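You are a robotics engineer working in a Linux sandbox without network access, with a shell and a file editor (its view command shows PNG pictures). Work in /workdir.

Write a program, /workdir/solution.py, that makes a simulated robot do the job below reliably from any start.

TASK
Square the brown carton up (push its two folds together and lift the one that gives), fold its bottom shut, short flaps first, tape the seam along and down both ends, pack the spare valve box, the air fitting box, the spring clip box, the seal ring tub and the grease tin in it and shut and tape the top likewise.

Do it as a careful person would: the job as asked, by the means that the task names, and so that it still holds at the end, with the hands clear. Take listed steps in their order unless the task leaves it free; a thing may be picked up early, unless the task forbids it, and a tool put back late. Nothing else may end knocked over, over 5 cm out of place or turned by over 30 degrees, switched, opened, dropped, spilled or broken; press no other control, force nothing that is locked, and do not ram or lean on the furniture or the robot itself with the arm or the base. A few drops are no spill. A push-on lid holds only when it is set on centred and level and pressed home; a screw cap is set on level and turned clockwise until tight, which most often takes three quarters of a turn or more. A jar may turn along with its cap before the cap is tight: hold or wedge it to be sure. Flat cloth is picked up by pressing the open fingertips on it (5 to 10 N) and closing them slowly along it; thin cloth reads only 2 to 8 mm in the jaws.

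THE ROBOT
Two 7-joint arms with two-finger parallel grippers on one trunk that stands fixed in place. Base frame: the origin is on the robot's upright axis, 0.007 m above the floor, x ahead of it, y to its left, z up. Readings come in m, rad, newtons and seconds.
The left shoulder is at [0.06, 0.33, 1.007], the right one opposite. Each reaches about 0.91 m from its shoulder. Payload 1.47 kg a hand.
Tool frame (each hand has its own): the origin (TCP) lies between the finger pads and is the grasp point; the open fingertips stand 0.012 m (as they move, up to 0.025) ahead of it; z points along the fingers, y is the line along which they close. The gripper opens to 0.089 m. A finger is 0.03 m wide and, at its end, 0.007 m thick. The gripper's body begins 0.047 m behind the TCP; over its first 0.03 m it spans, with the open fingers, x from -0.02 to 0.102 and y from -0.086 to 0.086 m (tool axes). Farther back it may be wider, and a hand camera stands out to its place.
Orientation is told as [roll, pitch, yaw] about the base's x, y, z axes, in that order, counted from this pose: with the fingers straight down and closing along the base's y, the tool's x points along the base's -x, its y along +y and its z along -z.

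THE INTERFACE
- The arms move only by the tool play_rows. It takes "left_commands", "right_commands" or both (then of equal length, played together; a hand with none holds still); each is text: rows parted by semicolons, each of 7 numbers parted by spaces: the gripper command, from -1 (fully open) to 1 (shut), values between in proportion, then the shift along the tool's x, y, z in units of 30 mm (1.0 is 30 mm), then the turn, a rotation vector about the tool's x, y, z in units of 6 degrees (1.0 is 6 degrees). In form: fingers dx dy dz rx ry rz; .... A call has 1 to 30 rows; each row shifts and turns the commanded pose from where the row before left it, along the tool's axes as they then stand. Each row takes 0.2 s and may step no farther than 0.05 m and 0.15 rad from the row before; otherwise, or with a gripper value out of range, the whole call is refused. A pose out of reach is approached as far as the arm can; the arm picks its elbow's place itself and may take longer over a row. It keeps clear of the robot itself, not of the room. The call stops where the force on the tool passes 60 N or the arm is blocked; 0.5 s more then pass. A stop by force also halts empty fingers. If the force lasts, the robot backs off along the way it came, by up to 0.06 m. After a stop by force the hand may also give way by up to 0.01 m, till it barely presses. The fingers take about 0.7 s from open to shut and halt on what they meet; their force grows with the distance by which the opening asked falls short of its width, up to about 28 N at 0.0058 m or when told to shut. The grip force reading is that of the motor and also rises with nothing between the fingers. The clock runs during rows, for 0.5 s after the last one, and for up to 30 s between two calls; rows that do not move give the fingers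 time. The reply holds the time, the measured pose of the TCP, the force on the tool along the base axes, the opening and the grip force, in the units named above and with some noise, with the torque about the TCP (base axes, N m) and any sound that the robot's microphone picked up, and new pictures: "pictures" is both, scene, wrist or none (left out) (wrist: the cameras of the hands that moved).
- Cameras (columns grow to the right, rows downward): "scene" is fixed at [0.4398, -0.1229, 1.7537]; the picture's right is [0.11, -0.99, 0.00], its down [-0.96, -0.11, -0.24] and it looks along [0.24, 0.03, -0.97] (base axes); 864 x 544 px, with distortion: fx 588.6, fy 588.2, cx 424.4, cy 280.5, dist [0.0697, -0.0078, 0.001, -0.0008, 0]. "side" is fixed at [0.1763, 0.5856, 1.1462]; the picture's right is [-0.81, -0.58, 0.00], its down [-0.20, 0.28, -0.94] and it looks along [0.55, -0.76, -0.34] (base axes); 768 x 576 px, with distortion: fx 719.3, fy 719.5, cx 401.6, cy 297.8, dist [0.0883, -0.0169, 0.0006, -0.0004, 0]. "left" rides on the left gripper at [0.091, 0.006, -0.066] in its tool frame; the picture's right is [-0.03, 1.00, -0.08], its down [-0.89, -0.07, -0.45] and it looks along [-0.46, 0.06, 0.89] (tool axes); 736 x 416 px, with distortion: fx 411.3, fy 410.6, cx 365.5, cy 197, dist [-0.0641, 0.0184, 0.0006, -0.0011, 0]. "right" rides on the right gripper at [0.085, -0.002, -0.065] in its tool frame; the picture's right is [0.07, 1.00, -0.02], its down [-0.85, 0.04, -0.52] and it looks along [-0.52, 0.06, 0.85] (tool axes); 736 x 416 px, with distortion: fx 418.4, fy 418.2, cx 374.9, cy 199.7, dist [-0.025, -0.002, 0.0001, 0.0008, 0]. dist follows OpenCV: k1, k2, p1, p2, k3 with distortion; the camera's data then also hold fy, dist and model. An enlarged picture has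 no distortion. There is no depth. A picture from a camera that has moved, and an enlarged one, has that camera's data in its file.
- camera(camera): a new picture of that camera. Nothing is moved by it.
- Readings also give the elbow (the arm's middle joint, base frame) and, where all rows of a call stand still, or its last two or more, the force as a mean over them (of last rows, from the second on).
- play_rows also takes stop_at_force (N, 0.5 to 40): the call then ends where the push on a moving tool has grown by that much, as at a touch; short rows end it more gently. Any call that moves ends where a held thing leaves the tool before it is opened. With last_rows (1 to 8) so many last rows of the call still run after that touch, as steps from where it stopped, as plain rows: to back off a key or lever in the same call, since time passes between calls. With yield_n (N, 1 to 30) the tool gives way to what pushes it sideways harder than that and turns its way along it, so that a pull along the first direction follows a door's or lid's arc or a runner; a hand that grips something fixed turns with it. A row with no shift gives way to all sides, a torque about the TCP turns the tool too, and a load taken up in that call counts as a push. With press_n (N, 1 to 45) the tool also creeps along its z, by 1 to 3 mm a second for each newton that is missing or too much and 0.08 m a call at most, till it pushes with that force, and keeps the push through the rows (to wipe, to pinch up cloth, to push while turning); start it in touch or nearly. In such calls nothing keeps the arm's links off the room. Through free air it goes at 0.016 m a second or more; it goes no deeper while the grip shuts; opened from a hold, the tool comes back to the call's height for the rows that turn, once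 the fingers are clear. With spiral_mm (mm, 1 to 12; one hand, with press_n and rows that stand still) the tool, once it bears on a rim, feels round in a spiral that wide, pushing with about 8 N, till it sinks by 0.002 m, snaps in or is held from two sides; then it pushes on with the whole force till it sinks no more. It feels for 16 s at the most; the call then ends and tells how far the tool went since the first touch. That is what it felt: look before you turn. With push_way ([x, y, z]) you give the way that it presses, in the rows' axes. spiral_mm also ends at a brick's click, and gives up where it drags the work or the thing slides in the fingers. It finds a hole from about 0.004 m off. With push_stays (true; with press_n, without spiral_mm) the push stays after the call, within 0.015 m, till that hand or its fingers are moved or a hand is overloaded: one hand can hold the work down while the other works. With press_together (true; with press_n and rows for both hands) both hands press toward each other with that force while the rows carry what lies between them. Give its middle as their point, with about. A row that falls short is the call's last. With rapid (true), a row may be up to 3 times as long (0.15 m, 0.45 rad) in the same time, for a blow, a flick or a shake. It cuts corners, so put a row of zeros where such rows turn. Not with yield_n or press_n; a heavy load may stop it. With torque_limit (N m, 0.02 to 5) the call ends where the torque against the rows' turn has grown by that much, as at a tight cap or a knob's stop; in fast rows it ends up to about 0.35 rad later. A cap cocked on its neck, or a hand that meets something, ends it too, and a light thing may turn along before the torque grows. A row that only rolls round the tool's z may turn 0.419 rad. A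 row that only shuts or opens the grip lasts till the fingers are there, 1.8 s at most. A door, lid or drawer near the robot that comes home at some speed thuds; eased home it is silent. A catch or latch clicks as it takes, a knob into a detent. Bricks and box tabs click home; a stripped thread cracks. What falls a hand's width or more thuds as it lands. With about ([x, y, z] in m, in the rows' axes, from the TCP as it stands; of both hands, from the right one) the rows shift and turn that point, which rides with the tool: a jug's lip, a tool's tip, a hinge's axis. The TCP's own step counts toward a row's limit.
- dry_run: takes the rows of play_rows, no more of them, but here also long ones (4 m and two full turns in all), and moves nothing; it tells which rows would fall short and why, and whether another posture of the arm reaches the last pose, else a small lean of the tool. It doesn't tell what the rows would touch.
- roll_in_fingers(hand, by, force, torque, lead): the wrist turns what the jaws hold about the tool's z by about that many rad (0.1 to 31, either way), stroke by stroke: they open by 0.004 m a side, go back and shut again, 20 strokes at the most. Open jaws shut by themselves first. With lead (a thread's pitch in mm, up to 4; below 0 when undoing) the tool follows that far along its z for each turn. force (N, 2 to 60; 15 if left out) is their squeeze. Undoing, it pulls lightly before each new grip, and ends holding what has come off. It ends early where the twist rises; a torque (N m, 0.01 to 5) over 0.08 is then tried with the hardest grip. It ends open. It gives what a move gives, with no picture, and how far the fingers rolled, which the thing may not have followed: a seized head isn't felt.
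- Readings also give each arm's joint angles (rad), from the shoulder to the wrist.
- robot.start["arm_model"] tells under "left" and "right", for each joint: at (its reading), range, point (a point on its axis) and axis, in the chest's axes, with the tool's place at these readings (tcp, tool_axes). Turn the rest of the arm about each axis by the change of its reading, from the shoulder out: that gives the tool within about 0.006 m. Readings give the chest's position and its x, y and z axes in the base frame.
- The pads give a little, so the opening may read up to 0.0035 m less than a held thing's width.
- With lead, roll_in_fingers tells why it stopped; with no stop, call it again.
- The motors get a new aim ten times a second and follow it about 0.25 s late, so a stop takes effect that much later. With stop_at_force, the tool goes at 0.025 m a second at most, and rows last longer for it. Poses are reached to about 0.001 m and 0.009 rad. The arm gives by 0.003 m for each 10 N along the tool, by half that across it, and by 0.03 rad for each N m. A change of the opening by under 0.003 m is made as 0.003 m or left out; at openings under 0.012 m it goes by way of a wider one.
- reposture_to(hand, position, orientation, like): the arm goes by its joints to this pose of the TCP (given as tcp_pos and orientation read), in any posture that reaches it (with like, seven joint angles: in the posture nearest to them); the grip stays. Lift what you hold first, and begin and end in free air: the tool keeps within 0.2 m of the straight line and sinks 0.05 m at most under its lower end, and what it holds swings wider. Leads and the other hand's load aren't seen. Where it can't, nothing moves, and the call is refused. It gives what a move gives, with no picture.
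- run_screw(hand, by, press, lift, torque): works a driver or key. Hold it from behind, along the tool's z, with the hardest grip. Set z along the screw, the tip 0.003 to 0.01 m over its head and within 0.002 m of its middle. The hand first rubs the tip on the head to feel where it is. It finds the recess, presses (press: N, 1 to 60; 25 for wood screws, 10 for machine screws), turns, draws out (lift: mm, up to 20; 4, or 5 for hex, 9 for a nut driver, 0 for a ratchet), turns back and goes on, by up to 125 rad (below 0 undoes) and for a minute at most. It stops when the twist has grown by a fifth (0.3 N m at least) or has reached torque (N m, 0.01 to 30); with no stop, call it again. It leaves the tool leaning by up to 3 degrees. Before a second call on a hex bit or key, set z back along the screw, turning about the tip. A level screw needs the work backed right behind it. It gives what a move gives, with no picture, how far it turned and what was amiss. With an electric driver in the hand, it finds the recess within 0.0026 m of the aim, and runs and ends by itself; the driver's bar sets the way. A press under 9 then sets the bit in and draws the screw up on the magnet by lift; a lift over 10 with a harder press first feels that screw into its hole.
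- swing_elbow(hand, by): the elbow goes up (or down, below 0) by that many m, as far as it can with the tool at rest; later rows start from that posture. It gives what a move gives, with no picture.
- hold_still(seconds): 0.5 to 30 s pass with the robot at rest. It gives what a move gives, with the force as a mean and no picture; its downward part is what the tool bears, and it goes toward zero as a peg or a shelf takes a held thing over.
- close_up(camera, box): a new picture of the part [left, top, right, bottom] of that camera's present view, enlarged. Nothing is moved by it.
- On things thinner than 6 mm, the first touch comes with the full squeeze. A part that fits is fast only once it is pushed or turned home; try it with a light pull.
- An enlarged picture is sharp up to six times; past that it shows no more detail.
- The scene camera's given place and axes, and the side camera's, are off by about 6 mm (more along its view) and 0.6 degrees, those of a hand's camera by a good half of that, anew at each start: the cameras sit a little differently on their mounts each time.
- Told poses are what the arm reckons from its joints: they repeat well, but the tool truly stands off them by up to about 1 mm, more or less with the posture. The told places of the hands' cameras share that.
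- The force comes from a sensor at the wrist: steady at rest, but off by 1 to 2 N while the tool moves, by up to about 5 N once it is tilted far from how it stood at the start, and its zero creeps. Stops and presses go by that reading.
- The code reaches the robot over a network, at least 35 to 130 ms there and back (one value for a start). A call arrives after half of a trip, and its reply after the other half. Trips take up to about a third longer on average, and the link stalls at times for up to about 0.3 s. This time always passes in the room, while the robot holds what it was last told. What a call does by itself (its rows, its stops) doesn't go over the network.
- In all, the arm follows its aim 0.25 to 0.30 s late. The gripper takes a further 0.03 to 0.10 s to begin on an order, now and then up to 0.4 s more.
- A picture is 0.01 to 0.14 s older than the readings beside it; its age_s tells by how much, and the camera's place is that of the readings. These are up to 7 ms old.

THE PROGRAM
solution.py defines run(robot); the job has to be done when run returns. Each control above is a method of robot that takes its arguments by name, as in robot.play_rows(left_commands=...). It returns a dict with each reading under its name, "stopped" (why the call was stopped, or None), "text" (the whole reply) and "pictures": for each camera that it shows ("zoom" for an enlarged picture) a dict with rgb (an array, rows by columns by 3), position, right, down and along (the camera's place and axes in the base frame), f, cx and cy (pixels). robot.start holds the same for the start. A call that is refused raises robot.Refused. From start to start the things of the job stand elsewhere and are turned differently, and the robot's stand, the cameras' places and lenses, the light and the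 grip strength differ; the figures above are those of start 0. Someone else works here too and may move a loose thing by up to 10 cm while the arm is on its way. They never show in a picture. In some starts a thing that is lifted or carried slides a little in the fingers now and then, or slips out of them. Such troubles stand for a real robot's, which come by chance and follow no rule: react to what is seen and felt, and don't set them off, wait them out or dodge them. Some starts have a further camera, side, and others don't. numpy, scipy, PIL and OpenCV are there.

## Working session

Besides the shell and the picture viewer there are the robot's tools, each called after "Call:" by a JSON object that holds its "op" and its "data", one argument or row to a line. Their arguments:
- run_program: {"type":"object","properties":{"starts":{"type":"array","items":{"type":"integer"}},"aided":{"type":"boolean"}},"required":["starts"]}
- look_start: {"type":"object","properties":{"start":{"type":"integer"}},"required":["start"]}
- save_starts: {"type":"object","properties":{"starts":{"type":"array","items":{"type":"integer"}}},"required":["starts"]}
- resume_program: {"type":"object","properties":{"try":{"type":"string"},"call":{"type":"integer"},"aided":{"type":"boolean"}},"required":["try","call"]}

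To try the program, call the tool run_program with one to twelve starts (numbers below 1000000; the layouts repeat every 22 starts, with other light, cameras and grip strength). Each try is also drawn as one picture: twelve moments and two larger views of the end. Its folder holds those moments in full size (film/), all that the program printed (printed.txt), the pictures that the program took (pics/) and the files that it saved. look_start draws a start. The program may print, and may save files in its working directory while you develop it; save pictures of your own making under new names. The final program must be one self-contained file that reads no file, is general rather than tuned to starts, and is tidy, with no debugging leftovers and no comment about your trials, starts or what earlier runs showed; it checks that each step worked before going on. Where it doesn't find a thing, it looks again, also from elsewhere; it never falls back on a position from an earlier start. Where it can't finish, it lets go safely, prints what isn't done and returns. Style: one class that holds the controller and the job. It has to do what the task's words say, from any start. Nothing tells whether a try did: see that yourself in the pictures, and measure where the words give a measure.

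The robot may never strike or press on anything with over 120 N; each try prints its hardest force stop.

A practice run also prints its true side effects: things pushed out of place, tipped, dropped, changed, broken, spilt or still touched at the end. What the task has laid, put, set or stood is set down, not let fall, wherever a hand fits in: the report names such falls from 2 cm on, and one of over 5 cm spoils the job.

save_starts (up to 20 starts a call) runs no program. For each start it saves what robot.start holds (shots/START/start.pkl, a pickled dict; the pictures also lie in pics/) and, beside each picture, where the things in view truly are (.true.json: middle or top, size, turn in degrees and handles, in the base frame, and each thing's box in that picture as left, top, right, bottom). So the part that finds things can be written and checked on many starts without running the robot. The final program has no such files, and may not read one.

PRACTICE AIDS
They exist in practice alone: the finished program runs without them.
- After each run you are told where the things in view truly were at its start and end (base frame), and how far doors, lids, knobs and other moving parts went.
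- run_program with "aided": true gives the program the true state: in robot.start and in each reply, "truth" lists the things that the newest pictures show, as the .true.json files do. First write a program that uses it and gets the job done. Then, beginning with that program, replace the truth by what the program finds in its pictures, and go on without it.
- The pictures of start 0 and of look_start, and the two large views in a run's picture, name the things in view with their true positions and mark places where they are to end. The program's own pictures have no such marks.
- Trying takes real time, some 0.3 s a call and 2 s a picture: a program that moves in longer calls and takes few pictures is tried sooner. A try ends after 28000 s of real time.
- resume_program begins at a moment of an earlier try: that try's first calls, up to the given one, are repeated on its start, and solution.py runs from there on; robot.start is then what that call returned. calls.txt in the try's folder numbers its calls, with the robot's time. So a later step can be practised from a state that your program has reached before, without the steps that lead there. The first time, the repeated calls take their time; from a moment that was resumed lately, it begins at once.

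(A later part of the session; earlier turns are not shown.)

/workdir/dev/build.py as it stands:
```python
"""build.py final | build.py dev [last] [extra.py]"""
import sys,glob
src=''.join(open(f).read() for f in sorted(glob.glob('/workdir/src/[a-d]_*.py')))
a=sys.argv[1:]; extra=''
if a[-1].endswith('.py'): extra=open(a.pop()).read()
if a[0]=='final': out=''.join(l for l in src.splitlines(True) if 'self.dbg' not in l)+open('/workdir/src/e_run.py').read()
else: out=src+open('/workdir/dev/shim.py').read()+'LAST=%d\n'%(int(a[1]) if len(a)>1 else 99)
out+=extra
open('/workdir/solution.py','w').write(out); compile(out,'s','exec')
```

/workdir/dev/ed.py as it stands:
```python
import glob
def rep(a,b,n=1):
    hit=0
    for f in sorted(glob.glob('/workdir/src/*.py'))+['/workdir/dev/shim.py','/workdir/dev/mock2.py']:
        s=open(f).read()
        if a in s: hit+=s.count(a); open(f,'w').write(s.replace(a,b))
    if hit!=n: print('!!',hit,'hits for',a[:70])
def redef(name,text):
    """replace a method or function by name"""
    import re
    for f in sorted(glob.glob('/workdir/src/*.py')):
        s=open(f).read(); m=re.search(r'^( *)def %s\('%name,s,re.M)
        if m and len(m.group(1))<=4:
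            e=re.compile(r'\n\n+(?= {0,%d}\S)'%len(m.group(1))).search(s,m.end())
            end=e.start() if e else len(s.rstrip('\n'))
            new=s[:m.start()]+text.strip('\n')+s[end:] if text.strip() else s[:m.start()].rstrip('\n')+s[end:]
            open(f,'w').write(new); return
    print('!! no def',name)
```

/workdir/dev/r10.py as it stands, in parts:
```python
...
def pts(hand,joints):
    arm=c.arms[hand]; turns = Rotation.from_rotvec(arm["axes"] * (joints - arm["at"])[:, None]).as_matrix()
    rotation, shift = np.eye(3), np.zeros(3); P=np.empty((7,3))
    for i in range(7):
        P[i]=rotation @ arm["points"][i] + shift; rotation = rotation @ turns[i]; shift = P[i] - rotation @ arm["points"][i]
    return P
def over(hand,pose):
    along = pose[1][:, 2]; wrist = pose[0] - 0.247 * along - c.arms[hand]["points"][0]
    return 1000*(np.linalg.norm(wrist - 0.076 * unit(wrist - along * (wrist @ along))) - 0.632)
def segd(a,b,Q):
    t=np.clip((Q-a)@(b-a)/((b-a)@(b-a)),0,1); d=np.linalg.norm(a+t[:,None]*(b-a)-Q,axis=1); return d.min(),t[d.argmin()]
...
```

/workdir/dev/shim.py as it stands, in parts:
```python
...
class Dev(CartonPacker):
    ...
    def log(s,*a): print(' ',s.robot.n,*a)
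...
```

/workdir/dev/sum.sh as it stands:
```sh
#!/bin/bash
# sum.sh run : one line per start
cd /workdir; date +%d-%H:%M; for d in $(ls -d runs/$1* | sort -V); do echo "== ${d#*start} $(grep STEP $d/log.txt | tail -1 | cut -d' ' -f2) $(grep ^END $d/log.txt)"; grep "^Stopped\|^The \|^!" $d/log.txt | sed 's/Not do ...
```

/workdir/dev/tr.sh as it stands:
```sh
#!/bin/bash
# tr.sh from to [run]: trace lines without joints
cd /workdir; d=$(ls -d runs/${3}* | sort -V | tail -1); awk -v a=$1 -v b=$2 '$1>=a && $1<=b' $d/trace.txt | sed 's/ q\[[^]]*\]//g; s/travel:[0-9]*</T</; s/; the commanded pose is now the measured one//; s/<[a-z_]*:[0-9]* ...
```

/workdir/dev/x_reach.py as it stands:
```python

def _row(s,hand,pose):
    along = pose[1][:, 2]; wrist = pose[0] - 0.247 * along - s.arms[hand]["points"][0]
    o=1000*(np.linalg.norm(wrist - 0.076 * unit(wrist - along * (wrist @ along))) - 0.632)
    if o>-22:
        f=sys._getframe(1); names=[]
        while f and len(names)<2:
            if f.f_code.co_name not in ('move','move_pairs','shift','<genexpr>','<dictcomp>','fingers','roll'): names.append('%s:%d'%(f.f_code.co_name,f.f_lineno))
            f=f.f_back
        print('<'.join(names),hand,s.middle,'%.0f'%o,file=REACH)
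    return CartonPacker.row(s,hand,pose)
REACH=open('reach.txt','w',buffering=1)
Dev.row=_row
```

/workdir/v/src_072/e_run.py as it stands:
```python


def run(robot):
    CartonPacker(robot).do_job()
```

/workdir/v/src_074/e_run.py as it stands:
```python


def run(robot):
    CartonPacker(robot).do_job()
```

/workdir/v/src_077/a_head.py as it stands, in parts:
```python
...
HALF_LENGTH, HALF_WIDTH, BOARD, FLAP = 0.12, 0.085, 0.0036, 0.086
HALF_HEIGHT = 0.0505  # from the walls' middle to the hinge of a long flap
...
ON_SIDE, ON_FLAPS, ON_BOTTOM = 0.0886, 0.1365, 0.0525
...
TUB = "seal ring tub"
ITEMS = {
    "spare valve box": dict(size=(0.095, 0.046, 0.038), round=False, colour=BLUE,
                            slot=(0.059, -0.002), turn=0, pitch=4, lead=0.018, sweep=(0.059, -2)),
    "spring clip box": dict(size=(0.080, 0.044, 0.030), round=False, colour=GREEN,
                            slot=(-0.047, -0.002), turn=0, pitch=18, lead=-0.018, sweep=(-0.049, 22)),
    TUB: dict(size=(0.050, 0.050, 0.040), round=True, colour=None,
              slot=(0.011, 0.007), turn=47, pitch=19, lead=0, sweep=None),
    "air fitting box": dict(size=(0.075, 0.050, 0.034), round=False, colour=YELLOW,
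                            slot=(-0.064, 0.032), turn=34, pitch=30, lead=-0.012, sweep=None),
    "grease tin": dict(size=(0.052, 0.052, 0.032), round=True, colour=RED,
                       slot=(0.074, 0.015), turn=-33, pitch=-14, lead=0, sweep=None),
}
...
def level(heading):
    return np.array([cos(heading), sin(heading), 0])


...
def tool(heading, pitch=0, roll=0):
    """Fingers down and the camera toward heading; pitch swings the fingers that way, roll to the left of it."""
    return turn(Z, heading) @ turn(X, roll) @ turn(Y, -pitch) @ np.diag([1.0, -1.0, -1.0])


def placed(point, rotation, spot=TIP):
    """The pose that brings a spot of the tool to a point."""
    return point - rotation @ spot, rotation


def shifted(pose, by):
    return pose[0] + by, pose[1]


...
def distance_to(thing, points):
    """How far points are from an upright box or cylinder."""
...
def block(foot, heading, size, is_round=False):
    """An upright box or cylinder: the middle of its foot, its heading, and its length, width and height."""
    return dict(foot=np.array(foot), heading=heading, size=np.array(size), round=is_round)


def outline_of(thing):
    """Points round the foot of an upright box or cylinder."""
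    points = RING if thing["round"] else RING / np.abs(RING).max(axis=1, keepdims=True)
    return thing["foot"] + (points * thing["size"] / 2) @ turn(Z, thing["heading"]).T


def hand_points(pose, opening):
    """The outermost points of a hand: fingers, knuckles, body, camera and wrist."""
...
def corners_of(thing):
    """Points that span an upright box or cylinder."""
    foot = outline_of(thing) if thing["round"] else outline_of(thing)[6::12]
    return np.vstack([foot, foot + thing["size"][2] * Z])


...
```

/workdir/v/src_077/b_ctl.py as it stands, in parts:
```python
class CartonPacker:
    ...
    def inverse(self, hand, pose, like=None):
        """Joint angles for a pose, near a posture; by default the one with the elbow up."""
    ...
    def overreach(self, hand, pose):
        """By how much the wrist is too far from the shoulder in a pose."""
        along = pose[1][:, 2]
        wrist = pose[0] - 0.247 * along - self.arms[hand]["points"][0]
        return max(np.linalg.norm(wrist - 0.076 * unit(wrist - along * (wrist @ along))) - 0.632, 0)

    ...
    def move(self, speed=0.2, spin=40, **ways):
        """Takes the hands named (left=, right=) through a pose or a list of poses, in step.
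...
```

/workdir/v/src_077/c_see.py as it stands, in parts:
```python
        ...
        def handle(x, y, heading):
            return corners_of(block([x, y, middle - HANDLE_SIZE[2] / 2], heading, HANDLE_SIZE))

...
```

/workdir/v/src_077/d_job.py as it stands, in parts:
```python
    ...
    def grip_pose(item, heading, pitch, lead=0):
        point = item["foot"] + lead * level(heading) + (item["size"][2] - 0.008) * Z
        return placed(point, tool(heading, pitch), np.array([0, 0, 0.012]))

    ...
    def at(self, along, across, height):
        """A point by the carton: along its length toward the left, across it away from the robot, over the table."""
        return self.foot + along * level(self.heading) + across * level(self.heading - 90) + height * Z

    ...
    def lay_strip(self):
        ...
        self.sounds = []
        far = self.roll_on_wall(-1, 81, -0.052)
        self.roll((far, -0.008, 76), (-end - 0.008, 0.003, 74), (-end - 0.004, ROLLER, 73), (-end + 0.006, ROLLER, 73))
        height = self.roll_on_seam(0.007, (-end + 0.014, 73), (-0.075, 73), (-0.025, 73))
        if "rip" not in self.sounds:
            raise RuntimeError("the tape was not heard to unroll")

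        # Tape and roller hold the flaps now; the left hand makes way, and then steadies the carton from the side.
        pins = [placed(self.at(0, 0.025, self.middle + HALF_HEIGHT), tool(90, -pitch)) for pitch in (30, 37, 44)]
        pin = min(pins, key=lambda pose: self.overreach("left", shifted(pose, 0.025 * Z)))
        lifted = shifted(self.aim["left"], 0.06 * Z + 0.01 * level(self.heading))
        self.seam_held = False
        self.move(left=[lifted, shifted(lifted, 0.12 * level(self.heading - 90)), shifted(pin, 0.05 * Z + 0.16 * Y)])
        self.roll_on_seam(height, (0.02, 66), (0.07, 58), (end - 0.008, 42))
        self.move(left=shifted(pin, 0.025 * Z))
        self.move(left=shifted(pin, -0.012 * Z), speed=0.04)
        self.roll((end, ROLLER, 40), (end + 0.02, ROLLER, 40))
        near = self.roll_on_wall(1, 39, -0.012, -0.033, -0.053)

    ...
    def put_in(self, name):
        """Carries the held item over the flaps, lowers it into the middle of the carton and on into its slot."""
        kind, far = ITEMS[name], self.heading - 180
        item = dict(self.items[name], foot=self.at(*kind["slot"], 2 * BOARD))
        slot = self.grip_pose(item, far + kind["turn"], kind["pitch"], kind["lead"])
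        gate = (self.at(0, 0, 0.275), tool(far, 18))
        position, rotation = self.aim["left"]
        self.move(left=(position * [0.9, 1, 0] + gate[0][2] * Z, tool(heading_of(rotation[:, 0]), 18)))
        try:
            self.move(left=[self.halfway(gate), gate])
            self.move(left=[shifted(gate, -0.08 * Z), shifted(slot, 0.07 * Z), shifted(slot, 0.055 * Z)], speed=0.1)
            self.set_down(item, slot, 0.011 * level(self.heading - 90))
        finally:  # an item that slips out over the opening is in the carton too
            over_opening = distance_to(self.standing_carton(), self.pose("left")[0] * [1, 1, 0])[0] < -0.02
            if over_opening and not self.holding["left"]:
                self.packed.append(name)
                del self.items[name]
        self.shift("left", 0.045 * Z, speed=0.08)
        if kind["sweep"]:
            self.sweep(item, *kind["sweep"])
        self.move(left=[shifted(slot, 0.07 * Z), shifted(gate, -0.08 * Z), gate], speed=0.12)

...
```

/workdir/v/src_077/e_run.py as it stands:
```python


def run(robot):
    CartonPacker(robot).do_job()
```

```bash
cd /workdir && cat > dev/r12.py <<'E'
exec(open('/workdir/dev/r10.py').read().split("if __name__")[0])
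cases=(([.615,-.097,.765],150),([.641,-.061,.765],150),([.665,-.05,.768],147),([.692,-.05,.754],142),([.70,-.056,.754],145))
def test(name,slot,tn,pitch,lead):
    k=ITEMS[name]; out=[]
    for spot,h in cases:
        c.table=spot[2]; c.foot=np.array(spot); c.heading=h; c.middle=ON_BOTTOM
        item=block(c.at(*slot,2*BOARD),h-180+tn,k['size'],k['round'])
        pose=c.grip_pose(item,h-180+tn,pitch,lead)
        try: q=c.inverse('left',pose); P=pts('left',q)
        except RuntimeError: out.append('     x/%3.0f'%over('left',shifted(pose,.07*Z))); continue
        rim=np.array([c.at(a,b,.186) for a in (-.122,.122) for b in np.linspace(-.085,.085,35)]+[c.at(a,b,.19) for b in (-.087,.087) for a in np.linspace(-.12,.12,49)])
        w=pose[0]-.247*pose[1][:,2]
        out.append('%3.0f,%3.0f/%3.0f'%(1e3*segd(P[3],P[4],rim)[0],1e3*segd(w,P[6],rim)[0],over('left',shifted(pose,.07*Z))))
    H=(hand_points(pose,k['size'][1]+.007)-c.foot)@np.column_stack([level(h),level(h-90),Z]); H=H[H[:,2]<.2]; F=H[H[:,2]<.045]
    B=(corners_of(item)-c.foot)@np.column_stack([level(h),level(h-90),Z])
    print(name[:10],slot,tn,pitch,lead,' | '.join(out),' hand along %.0f..%.0f across %.0f..%.0f; fingers across %.0f; box along %.0f..%.0f across %.0f..%.0f'%tuple(1e3*np.array([H[:,0].min(),H[:,0].max(),H[:,1].min(),H[:,1].max(),F[:,1].min(),B[:,0].min(),B[:,0].max(),B[:,1].min(),B[:,1].max()])))
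for n,k in ITEMS.items(): test(n,k['slot'],k['turn'],k['pitch'],k['lead'])
for a in (((-.047,.006),0,18,-.015),((-.047,.014),20,18,-.015),((-.047,.022),34,18,-.012),((-.04,.02),30,14,-.012),((-.055,.025),34,22,-.012)): test('air fitting box',*a)
E
python3 dev/r12.py
```

```text
spare valv (0.059, -0.002) 0 4 0.018 105, 71/-53 | 105, 71/-54 | 105, 71/-40 | 105, 71/-19 | 105, 71/-10  hand along -63..103 across -76..72; fingers across -41; box along 11..107 across -25..21
spring cli (-0.047, -0.002) 0 18 -0.018  66, 85/-49 |  66, 85/-49 |  66, 85/-35 |  66, 85/-14 |  66, 85/ -4  hand along -108..72 across -75..71; fingers across -40; box along -87..-7 across -24..20
seal ring  (0.011, 0.007) 47 19 0  91, 54/-55 |  89, 54/-59 |  87, 54/-50 |  85, 54/-35 |  86, 54/-23  hand along -57..81 across -69..78; fingers across -33; box along -14..36 across -18..32
air fittin (-0.064, 0.032) 34 30 -0.012  53, 59/-44 |  50, 59/-47 |  47, 59/-36 |  42, 59/-19 |  44, 59/ -7  hand along -111..53 across -64..73; fingers across -17; box along -109..-19 across -10..74
grease tin (0.074, 0.015) -33 -14 0 117, 80/-11 | 116, 80/-12 | 115, 80/  0 | 113, 80/ 18 |      x/ 29  hand along -44..110 across -72..70; fingers across -29; box along 48..100 across -11..41
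air fittin (-0.047, 0.006) 0 18 -0.015  70, 81/-46 |  70, 81/-46 |  70, 81/-31 |  70, 81/ -9 |  70, 81/  0  hand along -111..69 across -70..82; fingers across -35; box along -85..-9 across -19..31
air fittin (-0.047, 0.014) 20 18 -0.015  75, 78/-37 |  73, 78/-39 |  72, 78/-26 |  71, 78/ -7 |  71, 78/  4  hand along -115..62 across -69..73; fingers across -35; box along -91..-3 across -22..50
air fittin (-0.047, 0.022) 34 18 -0.012  81, 73/-23 |  80, 73/-25 |  78, 73/-13 |  76, 73/  5 |  76, 73/ 16  hand along -115..46 across -59..77; fingers across -28; box along -92..-2 across -20..64
air fittin (-0.04, 0.02) 30 14 -0.012  88, 81/-20 |  87, 81/-21 |  86, 81/ -8 |  84, 81/ 11 |  83, 81/ 21  hand along -115..48 across -60..76; fingers across -30; box along -85..5 across -20..60
air fittin (-0.055, 0.025) 34 22 -0.012  72, 68/-28 |  70, 68/-31 |  68, 68/-19 |  65, 68/ -1 |  66, 68/ 10  hand along -116..47 across -59..76; fingers across -25; box along -100..-10 across -17..67
```

```bash
cd /workdir && cat > dev/r13.py <<'E'
exec(open('/workdir/dev/r10.py').read().split("if __name__")[0])
from scipy.optimize import minimize
spot,h=[.70,-.056,.756],143
c.table=spot[2]; c.foot=np.array(spot); c.heading=h; c.middle=ON_BOTTOM
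A=np.column_stack([level(h),level(h-90),Z])
rim=np.array([c.at(a,b,.186) for a in (-.122,.122) for b in np.linspace(-.085,.085,35)]+[c.at(a,b,.19) for b in (-.087,.087) for a in np.linspace(-.12,.12,49)])
N=[TUB,'air fitting box','grease tin']
def margins(v):
    prev=[block(c.at(.059,-.060,.007),h,(.095,.046,.038)),block(c.at(-.049,-.060,.007),h,(.08,.044,.03))]; M={}
    for n,(al,ac,tn,p) in zip(N,v.reshape(3,4)):
        k=ITEMS[n]; item=block(c.at(al/1e3,ac/1e3,2*BOARD),h-180+tn,k['size'],k['round']); pose=c.grip_pose(item,h-180+tn,p,k['lead'])
        rise=.05 if k['round'] else .065
        HP=hand_points(pose,k['size'][1]+.007); H=(HP-c.foot)@A; H=H[H[:,2]<.2]; B=(corners_of(item)-c.foot)@A
        w=pose[0]-.247*pose[1][:,2]; n=n[:4]
        try: P=pts('left',c.inverse('left',pose)); M[n+' fore']=1e3*segd(P[3],P[4],rim)[0]-48; M[n+' wrist']=1e3*segd(w,P[6],rim)[0]-46
        except RuntimeError: M[n+' ik']=-20
        M[n+' hand']=1e3*min(.12-abs(H[:,0]).max(),.085-abs(H[:,1]).max())+1
        M[n+' wall']=1e3*min(.12-abs(B[:,0]).max(),.085-abs(B[:,1]).max())
        M[n+' fing']=1e3*min(distance_to(t,HP).min() for t in prev)+1
        M[n+' gap']=1e3*min(distance_to(t,outline_of(item)).min() for t in prev)-1
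        M[n+' reach']=22-over('left',shifted(pose,rise*Z))
        prev.append(item)
    return M
v0=np.array([11,7,47,19,-64,32,34,30,74,15,-33,-14.])
show=lambda v:print(np.round(v),{k:round(x) for k,x in margins(np.round(v)).items() if x<13})
show(v0)
f=lambda v:np.log(np.sum(np.exp(-np.array(list(margins(v).values()))/1.0)))+2e-4*np.sum((v-v0)**2)
show(minimize(f,v0,method='BFGS',options=dict(eps=.3,maxiter=60)).x)
E
python3 dev/r13.py
```

```text
[ 11.   7.  47.  19. -64.  32.  34.  30.  74.  15. -33. -14.] {'seal wrist': 8, 'seal hand': 8, 'seal fing': 6, 'air  fore': -5, 'air  wrist': 13, 'air  hand': 10, 'air  wall': 11, 'air  gap': 13, 'grea ik': -20, 'grea hand': 11, 'grea fing': 9, 'grea gap': 12, 'grea reach': -3}
[ 11.   7.  47.  19. -64.  32.  34.  30.  74.  15. -33. -14.] {'seal wrist': 8, 'seal hand': 8, 'seal fing': 6, 'air  fore': -5, 'air  wrist': 13, 'air  hand': 10, 'air  wall': 11, 'air  gap': 13, 'grea ik': -20, 'grea hand': 11, 'grea fing': 9, 'grea gap': 12, 'grea reach': -3}
```

```bash
cd /workdir && sed -i "s/except RuntimeError: M\[n+' ik'\]=-20/except RuntimeError: pass/; s/show(minimize.*/show(minimize(f,v0,method='Powell',options=dict(xtol=.05,ftol=1e-3,maxiter=12)).x)/" dev/r13.py && timeout 500 python3 dev/r13.py
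```

```text
[ 11.   7.  47.  19. -64.  32.  34.  30.  74.  15. -33. -14.] {'seal wrist': 8, 'seal hand': 8, 'seal fing': 6, 'air  fore': -5, 'air  wrist': 13, 'air  hand': 10, 'air  wall': 11, 'air  gap': 13, 'grea hand': 11, 'grea fing': 9, 'grea gap': 12, 'grea reach': -3}
[ 18.   2.  43.  16. -57.  27.  39.  25.  74.  28. -40. -12.] {'seal wrist': 12, 'seal hand': 12, 'seal fing': 10, 'air  fore': 12, 'air  wrist': 12, 'air  hand': 9, 'air  gap': 11, 'grea hand': 8, 'grea gap': 10, 'grea reach': 8}
```

```bash
cd /workdir && python3 - <<'E'
import sys; sys.path.insert(0,'dev')
from ed import *
rep('slot=(0.011, 0.007), turn=47, pitch=19','slot=(0.018, 0.002), turn=43, pitch=16')
rep('slot=(-0.064, 0.032), turn=34, pitch=30','slot=(-0.057, 0.027), turn=39, pitch=25')
rep('slot=(0.074, 0.015), turn=-33, pitch=-14','slot=(0.074, 0.027), turn=-40, pitch=-12')
rep('''        gate = (self.at(0, 0, 0.275), tool(far, 18))
''','''        gate = (self.at(0, 0, 0.275), tool(far, 18))
        way_in = [shifted(gate, -0.08 * Z), shifted(slot, (0.052 if kind["round"] else 0.065) * Z)]
''')
rep('''            self.move(left=[shifted(gate, -0.08 * Z), shifted(slot, 0.07 * Z), shifted(slot, 0.055 * Z)], speed=0.1)
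''','''            self.move(left=way_in, speed=0.1)
''')
rep('''self.move(left=[shifted(slot, 0.07 * Z), shifted(gate, -0.08 * Z), gate], speed=0.12)''','''self.move(left=way_in[::-1] + [gate], speed=0.12)''')
rep('''        pins = [placed(self.at(0, 0.025, self.middle + HALF_HEIGHT), tool(90, -pitch)) for pitch in (30, 37, 44)]
        pin = min(pins, key=lambda pose: self.overreach("left", shifted(pose, 0.025 * Z)))
''','''        # It leans far out, which keeps its forearm clear of the gun's handle.
        pin = placed(self.at(0.02, 0.048, self.middle + HALF_HEIGHT), tool(86, -54))
''')
E
awk 'length>120' src/*.py; python3 dev/build.py dev 99 dev/x_reach.py
```

```text
(no output)
```

Call:
{"op": "run_program", "data": {
  "starts": [247,269,265,210,234,226]
}}

```text
start 247: the program ran to its end; ended at 1755 s after 1045 calls; force stops 0; side effects: none; picture: runs/078_start247/film.png
truly, at the start (base frame, m): brown carton middle [0.663, -0.175, 0.756], turned -91.0 degrees; spare valve box middle [0.772, 0.034, 0.773], turned -79.0 degrees; brown carton inside top [0.619, -0.174, 0.842], turned -91.0 degrees; air fitting box middle [0.633, 0.183, 0.771], turned 152.0 degrees; spring clip box middle [0.743, 0.247, 0.769], turned 14.0 degrees; seal ring tub middle [0.865, 0.065, 0.774], turned -72.0 degrees; grease tin middle [0.669, 0.041, 0.771], turned 139.0 degrees; brown carton back bottom flap middle [0.565, -0.343, 0.765], turned to 0.0 degrees (shut 90.0, open 0.0); brown carton front bottom flap middle [0.569, -0.173, 0.756], turned to 0.0 degrees (shut 90.0, open 0.0); brown carton left bottom flap middle [0.574, -0.138, 0.762], turned to 0.0 degrees (shut 90.0, open 0.0); brown carton right bottom flap middle [0.568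, -0.378, 0.759], turned to -0.0 degrees (shut 90.0, open 0.0); brown carton back wall middle [0.659, -0.345, 0.765], turned to 178.0 degrees (shut 90.0, open 0.0); brown carton left wall middle [0.664, -0.14, 0.762], turned to 2.0 degrees (shut 90.0, open 0.0)
truly, at the end (base frame, m): brown carton middle [0.746, 0.016, 0.806], turned -38.0 degrees
truly, parts that move: brown carton back bottom flap turns from 90 (shut) to 0 (open) degrees: 0 at the start, 0 to 90.3 on the way, 90 at the end; brown carton front bottom flap turns from 90 (shut) to 0 (open) degrees: 0 at the start, -0.1 to 90.3 on the way, 90 at the end; brown carton left bottom flap turns from 90 (shut) to 0 (open) degrees: 0 at the start, 0 to 97.9 on the way, 89.7 at the end; brown carton right bottom flap turns from 90 (shut) to 0 (open) degrees: -0 at the start, -0 to 95.3 on the way, 89.7 at the end; brown carton back wall turns from 90 (shut) to 0 (open) degrees: 178 at the start, 45.5 to 178 on the way, 90.3 at the end; brown carton left wall turns from 90 (shut) to 0 (open) degrees: 2 at the start, 2 to 109.1 on the way, 89.7 at the end; brown carton right wall turns from 90 (shut) to 0 (open) degrees: 2 at the start, 2 to 134.5 on the way, 89.7 at the end; brown carton right top flap turns from 90 (shut) to 0 (open) degrees: -0 at the start, -0 to 96 on the way, 90 at the end

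start 269: the program ran to its end; ended at 859 s after 447 calls; force stops 0; side effects: none; picture: runs/078_start269/film.png
truly, at the start (base frame, m): brown carton middle [0.663, -0.175, 0.756], turned -91.0 degrees; spare valve box middle [0.772, 0.034, 0.773], turned -79.0 degrees; brown carton inside top [0.619, -0.174, 0.842], turned -91.0 degrees; air fitting box middle [0.633, 0.183, 0.771], turned 152.0 degrees; spring clip box middle [0.743, 0.247, 0.769], turned 14.0 degrees; seal ring tub middle [0.865, 0.065, 0.774], turned -72.0 degrees; grease tin middle [0.669, 0.041, 0.771], turned 139.0 degrees; brown carton front bottom flap middle [0.569, -0.173, 0.756], turned to 0.0 degrees (shut 90.0, open 0.0); brown carton left bottom flap middle [0.574, -0.138, 0.762], turned to 0.0 degrees (shut 90.0, open 0.0); brown carton back bottom flap middle [0.565, -0.343, 0.765], turned to 0.0 degrees (shut 90.0, open 0.0); brown carton right bottom flap middle [0.568, -0.378, 0.759], turned to -0.0 degrees (shut 90.0, open 0.0); brown carton left wall middle [0.664, -0.14, 0.762], turned to 2.0 degrees (shut 90.0, open 0.0); brown carton back wall middle [0.659, -0.345, 0.765], turned to 178.0 degrees (shut 90.0, open 0.0)
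truly, at the end (base frame, m): brown carton middle [0.744, 0.018, 0.806], turned -37.0 degrees; spare valve box middle [0.609, -0.066, 0.78], turned -37.0 degrees; brown carton inside top [0.692, -0.051, 0.762], turned -37.0 degrees; air fitting box middle [0.753, -0.065, 0.778], turned -179.0 degrees; spring clip box middle [0.696, -0.128, 0.776], turned -34.0 degrees; seal ring tub middle [0.68, -0.04, 0.78], turned -51.0 degrees; grease tin middle [0.647, 0.014, 0.778], turned 88.0 degrees
truly, parts that move: brown carton front bottom flap turns from 90 (shut) to 0 (open) degrees: 0 at the start, -0.1 to 90.3 on the way, 90 at the end; brown carton left bottom flap turns from 90 (shut) to 0 (open) degrees: 0 at the start, 0 to 97.3 on the way, 89.7 at the end; brown carton back bottom flap turns from 90 (shut) to 0 (open) degrees: 0 at the start, 0 to 90.3 on the way, 90 at the end; brown carton right bottom flap turns from 90 (shut) to 0 (open) degrees: -0 at the start, -0 to 96.1 on the way, 89.7 at the end; brown carton left wall turns from 90 (shut) to 0 (open) degrees: 2 at the start, 2 to 134.7 on the way, 90 at the end; brown carton back wall turns from 90 (shut) to 0 (open) degrees: 178 at the start, 45.3 to 178 on the way, 90 at the end; brown carton right wall turns from 90 (shut) to 0 (open) degrees: 2 at the start, 2 to 92.7 on the way, 90 at the end; brown carton right top flap turns from 90 (shut) to 0 (open) degrees: -0 at the start, -0 to 96.2 on the way, 90 at the end

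start 265: the program ran to its end; ended at 894 s after 474 calls; force stops 0; side effects: none; picture: runs/078_start265/film.png
truly, at the start (base frame, m): brown carton middle [0.677, -0.207, 0.77], turned -86.0 degrees; spare valve box middle [0.874, 0.18, 0.786], turned -32.0 degrees; brown carton inside top [0.632, -0.21, 0.857], turned -86.0 degrees; air fitting box middle [0.596, 0.119, 0.784], turned 115.0 degrees; spring clip box middle [0.73, 0.128, 0.783], turned -167.0 degrees; seal ring tub middle [0.687, 0.294, 0.789], turned 78.0 degrees; grease tin middle [0.593, 0.012, 0.785], turned 86.0 degrees; brown carton left bottom flap middle [0.585, -0.178, 0.777], turned to 0.0 degrees (shut 90.0, open 0.0); brown carton front bottom flap middle [0.583, -0.213, 0.77], turned to -0.0 degrees (shut 90.0, open 0.0); brown carton left wall middle [0.674, -0.172, 0.777], turned to 2.0 degrees (shut 90.0, open 0.0); brown carton back bottom flap middle [0.595, -0.383, 0.78], turned to 0.0 degrees (shut 90.0, open 0.0)
truly, at the end (base frame, m): brown carton middle [0.723, 0.017, 0.821], turned -33.0 degrees; spare valve box middle [0.601, -0.083, 0.793], turned -33.0 degrees; brown carton inside top [0.677, -0.056, 0.776], turned -33.0 degrees; air fitting box middle [0.748, -0.069, 0.792], turned -174.0 degrees; spring clip box middle [0.692, -0.141, 0.79], turned 149.0 degrees; seal ring tub middle [0.672, -0.05, 0.793], turned 62.0 degrees; grease tin middle [0.636, 0.0, 0.792], turned 45.0 degrees
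truly, parts that move: brown carton left bottom flap turns from 90 (shut) to 0 (open) degrees: 0 at the start, 0 to 97.7 on the way, 89.7 at the end; brown carton front bottom flap turns from 90 (shut) to 0 (open) degrees: -0 at the start, -0 to 90.3 on the way, 90 at the end; brown carton left wall turns from 90 (shut) to 0 (open) degrees: 2 at the start, 2 to 109.5 on the way, 90.9 at the end; brown carton back bottom flap turns from 90 (shut) to 0 (open) degrees: 0 at the start, 0 to 90.3 on the way, 90 at the end; brown carton right bottom flap turns from 90 (shut) to 0 (open) degrees: -0 at the start, -0 to 95.9 on the way, 89.7 at the end; brown carton right wall turns from 90 (shut) to 0 (open) degrees: 2 at the start, 2 to 135 on the way, 90.9 at the end; brown carton back wall turns from 90 (shut) to 0 (open) degrees: 178 at the start, 45 to 178 on the way, 89.1 at the end; brown carton right top flap turns from 90 (shut) to 0 (open) degrees: -0 at the start, -0 to 96.3 on the way, 90 at the end

start 210: the program ran to its end; ended at 958 s after 517 calls; force stops 0; side effects: none; picture: runs/078_start210/film.png
truly, at the start (base frame, m): brown carton middle [0.61, -0.209, 0.767], turned -71.0 degrees; spare valve box middle [0.7, 0.228, 0.785], turned 88.0 degrees; brown carton inside top [0.567, -0.224, 0.854], turned -71.0 degrees; air fitting box middle [0.608, 0.255, 0.783], turned -54.0 degrees; spring clip box middle [0.739, 0.089, 0.781], turned -70.0 degrees; seal ring tub middle [0.602, 0.034, 0.785], turned -11.0 degrees; grease tin middle [0.558, 0.116, 0.782], turned 151.0 degrees; brown carton front bottom flap middle [0.521, -0.24, 0.767], turned to 0.0 degrees (shut 90.0, open 0.0); brown carton left bottom flap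 middle [0.513, -0.206, 0.774], turned to 0.0 degrees (shut 90.0, open 0.0); brown carton back bottom flap middle [0.578, -0.4, 0.777], turned to 0.0 degrees (shut 90.0, open 0.0); brown carton left wall middle [0.598, -0.176, 0.774], turned to 2.0 degrees (shut 90.0, open 0.0); brown carton right bottom flap middle [0.593, -0.432, 0.77], turned to -0.0 degrees (shut 90.0, open 0.0); brown carton back wall middle [0.666, -0.369, 0.777], turned to 178.0 degrees (shut 90.0, open 0.0); brown carton right wall middle [0.678, -0.402, 0.77], turned to 2.0 degrees (shut 90.0, open 0.0); brown carton left top flap middle [0.683, -0.146, 0.774], turned to 0.0 degrees (shut 90.0, open 0.0); brown carton front top flap middle [0.698, -0.178, 0.767], turned to 0.0 degrees (shut 90.0, open 0.0)
truly, at the end (base frame, m): brown carton middle [0.673, -0.002, 0.818], turned -30.0 degrees; grease tin middle [0.58, -0.017, 0.789], turned 108.0 degrees
truly, parts that move: brown carton front bottom flap turns from 90 (shut) to 0 (open) degrees: 0 at the start, -0.9 to 90.3 on the way, 90 at the end; brown carton left bottom flap turns from 90 (shut) to 0 (open) degrees: 0 at the start, -0.1 to 98.6 on the way, 89.7 at the end; brown carton back bottom flap turns from 90 (shut) to 0 (open) degrees: 0 at the start, 0 to 90.3 on the way, 90 at the end; brown carton left wall turns from 90 (shut) to 0 (open) degrees: 2 at the start, 2 to 109.3 on the way, 90.2 at the end; brown carton right bottom flap turns from 90 (shut) to 0 (open) degrees: -0 at the start, -0 to 96.8 on the way, 89.7 at the end; brown carton back wall turns from 90 (shut) to 0 (open) degrees: 178 at the start, 45 to 178 on the way, 89.8 at the end; brown carton right wall turns from 90 (shut) to 0 (open) degrees: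 2 at the start, 2 to 135 on the way, 90.2 at the end; brown carton left top flap turns from 90 (shut) to 0 (open) degrees: 0 at the start, 0 to 99.1 on the way, 90 at the end

start 234: the program ran to its end; ended at 944 s after 508 calls; force stops 0; side effects: none; picture: runs/078_start234/film.png
truly, at the start (base frame, m): brown carton middle [0.617, -0.271, 0.76], turned -94.0 degrees; spare valve box middle [0.827, -0.103, 0.776], turned -111.0 degrees; brown carton inside top [0.572, -0.267, 0.846], turned -94.0 degrees; air fitting box middle [0.658, -0.043, 0.774], turned -81.0 degrees; spring clip box middle [0.836, 0.005, 0.772], turned -39.0 degrees; seal ring tub middle [0.527, -0.009, 0.779], turned 26.0 degrees; grease tin middle [0.591, 0.156, 0.773], turned 148.0 degrees; brown carton back bottom flap middle [0.51, -0.433, 0.769], turned to 0.0 degrees (shut 90.0, open 0.0); brown carton front bottom flap middle [0.523, -0.264, 0.76], turned to 0.0 degrees (shut 90.0, open 0.0); brown carton right bottom flap middle [0.511, -0.468, 0.763], turned to -0.0 degrees (shut 90.0, open 0.0); brown carton left bottom flap middle [0.53, -0.229, 0.767], turned to 0.0 degrees (shut 90.0, open 0.0); brown carton back wall middle [0.604, -0.44, 0.769], turned to 178.0 degrees (shut 90.0, open 0.0); brown carton right wall middle [0.601, -0.476, 0.763], turned to 2.0 degrees (shut 90.0, open 0.0); brown carton left wall middle [0.62, -0.236, 0.767], turned to 2.0 degrees (shut 90.0, open 0.0); brown carton back top flap middle [0.697, -0.448, 0.769], turned to 0.0 degrees (shut 90.0, open 0.0); brown carton front top flap middle [0.71, -0.278, 0.76], turned to 0.0 degrees (shut 90.0, open 0.0)
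truly, at the end (base frame, m): brown carton middle [0.659, -0.024, 0.81], turned -29.0 degrees; spare valve box middle [0.533, -0.125, 0.783], turned -29.0 degrees; brown carton inside top [0.617, -0.099, 0.766], turned -29.0 degrees; air fitting box middle [0.678, -0.103, 0.781], turned 9.0 degrees; spring clip box middle [0.626, -0.173, 0.779], turned -26.0 degrees; seal ring tub middle [0.602, -0.088, 0.785], turned 105.0 degrees; grease tin middle [0.566, -0.036, 0.78], turned 97.0 degrees
truly, parts that move: brown carton back bottom flap turns from 90 (shut) to 0 (open) degrees: 0 at the start, 0 to 90.3 on the way, 90 at the end; brown carton front bottom flap turns from 90 (shut) to 0 (open) degrees: 0 at the start, 0 to 90.3 on the way, 90 at the end; brown carton right bottom flap turns from 90 (shut) to 0 (open) degrees: -0 at the start, -0 to 95.9 on the way, 89.7 at the end; brown carton left bottom flap turns from 90 (shut) to 0 (open) degrees: 0 at the start, 0 to 97.7 on the way, 89.7 at the end; brown carton back wall turns from 90 (shut) to 0 (open) degrees: 178 at the start, 45.4 to 178 on the way, 89.2 at the end; brown carton right wall turns from 90 (shut) to 0 (open) degrees: 2 at the start, 2 to 134.6 on the way, 90.8 at the end; brown carton left wall turns from 90 (shut) to 0 (open) degrees: 2 at the start, 2 to 134.6 on the way, 90.8 at the end; brown carton back top flap turns from 90 (shut) to 0 (open) degrees: 0 at the start, -0.1 to 90.3 on the way, 90.2 at the end

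start 226: the program ran to its end; ended at 921 s after 479 calls; force stops 0; side effects: none; picture: runs/078_start226/film.png
truly, at the start (base frame, m): brown carton middle [0.625, -0.194, 0.76], turned -90.0 degrees; spare valve box middle [0.842, 0.072, 0.777], turned 94.0 degrees; brown carton inside top [0.58, -0.194, 0.846], turned -90.0 degrees; air fitting box middle [0.707, 0.04, 0.775], turned -87.0 degrees; spring clip box middle [0.549, 0.004, 0.773], turned -69.0 degrees; seal ring tub middle [0.748, 0.195, 0.777], turned -81.0 degrees; grease tin middle [0.588, 0.253, 0.774], turned -77.0 degrees; brown carton back bottom flap middle [0.532, -0.365, 0.769], turned to 0.0 degrees (shut 90.0, open 0.0); brown carton back wall middle [0.626, -0.364, 0.769], turned to 178.0 degrees (shut 90.0, open 0.0); brown carton right bottom flap middle [0.536, -0.4, 0.763], turned to -0.0 degrees (shut 90.0, open 0.0); brown carton back top flap middle [0.72, -0.363, 0.769], turned to 0.0 degrees (shut 90.0, open 0.0); brown carton front bottom flap middle [0.531, -0.195, 0.76], turned to 0.0 degrees (shut 90.0, open 0.0); brown carton left bottom flap middle [0.535, -0.16, 0.767], turned to 0.0 degrees (shut 90.0, open 0.0); brown carton left wall middle [0.625, -0.159, 0.767], turned to 2.0 degrees (shut 90.0, open 0.0); brown carton front top flap middle [0.719, -0.193, 0.76], turned to 0.0 degrees (shut 90.0, open 0.0); brown carton left top flap middle [0.715, -0.158, 0.767], turned to 0.0 degrees (shut 90.0, open 0.0)
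truly, at the end (base frame, m): brown carton middle [0.66, -0.022, 0.81], turned -28.0 degrees; spare valve box middle [0.537, -0.124, 0.785], turned 152.0 degrees; brown carton inside top [0.619, -0.099, 0.766], turned -28.0 degrees; air fitting box middle [0.68, -0.101, 0.782], turned 10.0 degrees; spring clip box middle [0.632, -0.171, 0.78], turned -25.0 degrees; seal ring tub middle [0.601, -0.089, 0.782], turned -58.0 degrees; grease tin middle [0.566, -0.039, 0.781], turned -137.0 degrees
truly, parts that move: brown carton back bottom flap turns from 90 (shut) to 0 (open) degrees: 0 at the start, 0 to 90.3 on the way, 90 at the end; brown carton back wall turns from 90 (shut) to 0 (open) degrees: 178 at the start, 45.1 to 178 on the way, 89.5 at the end; brown carton right bottom flap turns from 90 (shut) to 0 (open) degrees: -0 at the start, -0 to 96.4 on the way, 89.7 at the end; brown carton back top flap turns from 90 (shut) to 0 (open) degrees: 0 at the start, -0.1 to 90.3 on the way, 90.2 at the end; brown carton front bottom flap turns from 90 (shut) to 0 (open) degrees: 0 at the start, -0.1 to 90.3 on the way, 90 at the end; brown carton left bottom flap turns from 90 (shut) to 0 (open) degrees: 0 at the start, 0 to 98 on the way, 89.7 at the end; brown carton left wall turns from 90 (shut) to 0 (open) degrees: 2 at the start, 2 to 134.9 on the way, 90.5 at the end; brown carton front top flap turns from 90 (shut) to 0 (open) degrees: 0 at the start, -0.4 to 90.3 on the way, 90.3 at the end
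```

```bash
cd /workdir && cat > dev/chk.sh <<'E'
#!/bin/bash
# chk.sh run : summary + contacts + dodges
cd /workdir; dev/sum.sh $1; grep "leant\|passed its" runs/$1*/trace.txt | sed 's/ q\[[^]]*\]//g; s/runs.*start//; s/\/trace.txt//' | cut -c1-220 | head -12; grep "tape False" runs/$1*/log.txt | cut -c1-100
for d in runs/$1*; do m=$(grep "set_down:[0-9]*<put_in" $d/trace.txt | grep -v fingers | wc -l); [ $m != 5 ] && echo "dodges ${d#*start}:$m "; done
cat runs/$1*/reach.txt | awk '{k=$1" "$2; if(!(k in m)||$4>m[k]) m[k]=$4} END{for(k in m) if(m[k]>6) print m[k],k}' | sort -rn | head -5
E
chmod +x dev/chk.sh; dev/chk.sh 078
```

```text
05-05:00
== 210 9 END 517 t 958
! 198 the tape gun sits askew in the fingers measure_gun_in_hand:1608<lay_strip:1727<tape_seam:1776
! 400 an item was not felt between the fingers grip:1194<pick:1176<pack_item:1809
== 226 9 END 479 t 921
== 234 9 END 508 t 944
! 64 the fingers do not get round the air fitting box pick:1175<put_aside:1116<rearrange:1090
== 247 9 END 1045 t 1755
! 66 what the left hand held has slipped out pick:1177<put_aside:1116<rearrange:1090
! 411 what the right hand held has slipped out travel:544<lay_strip:1726<tape_seam:1776
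! 609 the tape gun could not be taken up take_gun:1575<tape_seam:1775
! 810 the tape gun could not be taken up take_gun:1575<tape_seam:1775
! 871 the flaps are not held shut hold_seam:1535<take_gun:1563<tape_seam:1775
== 265 9 END 474 t 894
== 269 9 END 447 t 858
runs/078_start247/log.txt:  884 tape False [0.03 0.07 0.78]
8 tip_over:1371<stand_upright:1426 right
8 tip_over:1371<stand_bottom_up:1419 right
```

```bash
cd /workdir && cp -r src v/src_078; sed -n '/! 411/,$p' runs/078_start247/log.txt | grep "gun\|^!\|tape" | cut -c1-60 | tr '\n' ';' | sed 's/  */ /g; s/gun //g'; echo; dev/tr.sh 411 452 078_start247 | cut -c1-170 | sed 's/l p\[[^]]*\] F\[[^]]*\] o[^ ]* r/r/'
```

```text
! 411 what the right hand held has slipped out travel:544<la; 420 None; 422 None; 424 None; 426 None; 428 None; 428 None; 428 None; 428 None; 428 None; 428 None; 440 None; 442 None; 444 None; 446 None; 448 None; 448 None; 448 None; 448 None; 448 None; 448 None; 459 None; 461 None; 463 None; 465 None; 467 None; 467 None; 467 None; 467 None; 467 None; 467 None; 478 None; 480 None; 482 None; 484 None; 486 None; 486 None; 486 None; 486 None; 486 None; 486 None; 497 None; 499 None; 501 None; 503 None; 505 None; 505 None; 505 None; 505 None; 505 None; 505 None; 516 None; 518 None; 520 None; 522 None; 524 None; 524 None; 524 None; 524 None; 524 None; 524 None; 535 None; 537 None; 539 None; 541 None; 543 None; 543 None; 543 None; 543 None; 543 None; 543 None; 554 None; 556 None; 558 None; 560 None; 562 None; 562 None; 562 None; 562 None; 562 None; 562 None; 573 None; 575 None; 577 None; 579 None; 581 None; 581 None; 581 None; 581 None; 581 None; 581 None; 592 None; 594 None; 596 None; 598 None; 600 None; 600 None; 600 None; 600 None; 600 None; 600 None;! 609 the tape could not be taken up take_gun:1575<tape_;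 616 None; 618 None; 620 None; 622 None; 624 None; 624 None; 624 None; 624 None; 624 None; 624 None; 635 None; 637 None; 639 None; 641 None; 643 None; 643 None; 643 None; 643 None; 643 None; 643 None; 654 None; 656 None; 658 None; 660 None; 662 None; 662 None; 662 None; 662 None; 662 None; 662 None; 674 None; 676 None; 678 None; 680 None; 682 None; 682 None; 682 None; 682 None; 682 None; 682 None; 694 None; 696 None; 698 None; 700 None; 702 None; 702 None; 702 None; 702 None; 702 None; 702 None; 714 None; 716 None; 718 None; 720 None; 722 None; 722 None; 722 None; 722 None; 722 None; 722 None; 733 None; 735 None; 737 None; 739 None; 741 None; 741 None; 741 None; 741 None; 741 None; 741 None; 753 None; 755 None; 757 None; 759 None; 761 None; 761 None; 761 None; 761 None; 761 None; 761 None; 773 None; 775 None; 777 None; 779 None; 781 None; 781 None; 781 None; 781 ('[750 -328]', -113, -1); 792 None; 794 None; 796 None; 798 None; 800 None; 800 None; 800 None; 800 None; 800 None; 800 None;! 810 the tape could not be taken up take_gun:1575<tape_; 817 None; 819 None; 821 None; 823 None; 825 None; 825 None; 825 None; 825 None; 825 None; 825 None; 837 None; 839 None; 841 None; 843 None; 845 None; 845 None; 845 None; 845 None; 845 None; 845 None; 856 None; 858 None; 860 None; 862 None; 864 None; 864 None; 864 None; 864 None; 864 None; 864 None;! 871 the flaps are not held shut hold_seam:1535<take_gun:15; 880 tape True [0.30 0.45 0.50 0.67 1.83 1.48 0.48 0.39 0.6; 884 tape False [0.03 0.07 0.78]; 898 None; 900 None; 902 None; 904 None; 906 None; 906 None; 906 None; 906 None; 906 None; 906 None; 917 None; 919 None; 921 None; 923 None; 925 None; 925 None; 925 None; 925 None; 925 None; 925 None; 936 None; 938 None; 940 None; 942 None; 944 None; 944 None; 944 None; 944 None; 944 None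; 944 None; 955 None; 957 None; 959 None; 961 None; 963 None; 963 None; 963 None; 963 None; 963 None; 963 None; 976 ('[630 -518]', -128, 1); 989 ('[634 -572]', -61, 1); 991 ('[632 -573]', -60, 1); 1037 tape True [0.32 0.40 0.43 0.48 0.46 0.47 0.40 0.38 0.; 1041 tape True [1.05 0.98 0.90]; 1044 tape True [0.25 0.23 0.20];STEP 9 tidy_call 1044 t 1755; 1045 ('[768 -589]', 32, 1);
411 773 T r p[711 -318 1036] F[0.6 -1.2 -0.6] o0.0/22 stopped (right hand): the held thing left the tool
412 773  scene
413 773  side
414 774 let_go:1910 r p[711 -315 1076] F[0.5 0.3 -0.3] o0.0/22 
415 777 T r p[520 -470 1270] F[0.6 -0.1 -0.1] o0.0/22 
416 780 T r p[604 -208 1101] F[0.5 0.2 0.1] o0.0/21 
417 781 fingers:532 r p[604 -208 1101] F[0.4 0.3 0.1] o88.8/0 
418 781 look_at_seam:913<tape_seam:1774 right
419 784 T r p[521 -470 1270] F[0.2 -0.1 0.3] o88.8/0 
420 784 look_for_gun:919 right
421 786 T r p[625 -580 1114] F[0.5 0.1 0.3] o88.8/0 
422 786 look_for_gun:919 right
423 789 T r p[622 -601 1147] F[0.2 -0.2 0.0] o88.8/0 
424 789 look_for_gun:919 right
425 793 T r p[597 -408 1108] F[0.3 0.0 0.2] o88.8/0 
426 793 look_for_gun:919 right
427 796 T r p[520 -469 1270] F[0.4 0.0 0.3] o88.8/0 
428 796 look_for_gun:919 scene
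429 799 fingers:532 r p[520 -470 1270] F[0.4 0.0 0.3] o19.5/0 
430 802 T r p[868 -164 936] F[0.6 0.0 0.2] o19.5/0 
431 804 drag:582 r p[868 -162 903] F[0.6 0.0 0.3] o19.5/0 
432 807 drag:583 r p[868 -162 844] F[0.4 0.2 0.0] o19.5/0 
433 810 drag:587 r p[800 -311 845] F[0.9 0.2 1.2] o19.5/0 
434 811 drag:588 r p[799 -310 944] F[0.5 -0.2 -0.4] o19.5/0 
435 812 hold_seam:1529 l p[630 -2 882] F[-6.9 4.2 17.6] o0.0/22 
436 814 T r p[604 -206 1101] F[0.6 0.6 0.2] o19.5/0 
437 816 fingers:532 r p[604 -207 1101] F[0.6 0.0 -0.2] o88.8/0 
438 816 look_at_seam:913 right
439 818 T r p[520 -471 1270] F[0.4 0.0 0.2] o88.8/0 
440 818 look_for_gun:919 right
441 820 T r p[625 -580 1114] F[0.2 -0.2 0.3] o88.8/0 
442 820 look_for_gun:919 right
443 824 T r p[622 -601 1147] F[0.1 0.1 0.1] o88.8/0 
444 824 look_for_gun:919 right
445 827 T r p[597 -407 1108] F[0.6 0.0 0.1] o88.8/0 
446 827 look_for_gun:919 right
447 830 T r p[520 -470 1270] F[0.6 -0.1 0.2] o88.8/0 
448 830 look_for_gun:919 scene
449 834 T r p[812 -250 900] F[0.6 0.1 0.0] o88.8/0 
450 836 grip_handle:1593 r p[812 -249 845] F[0.6 -0.1 0.3] o64.8/0 
451 837 grip_handle:1594 r p[812 -249 827] F[0.2 0.4 1.1] o64.8/0  TOUCH
452 839 fingers:532 r p[813 -248 827] F[0.5 0.2 0.0] o74.7/0 
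```

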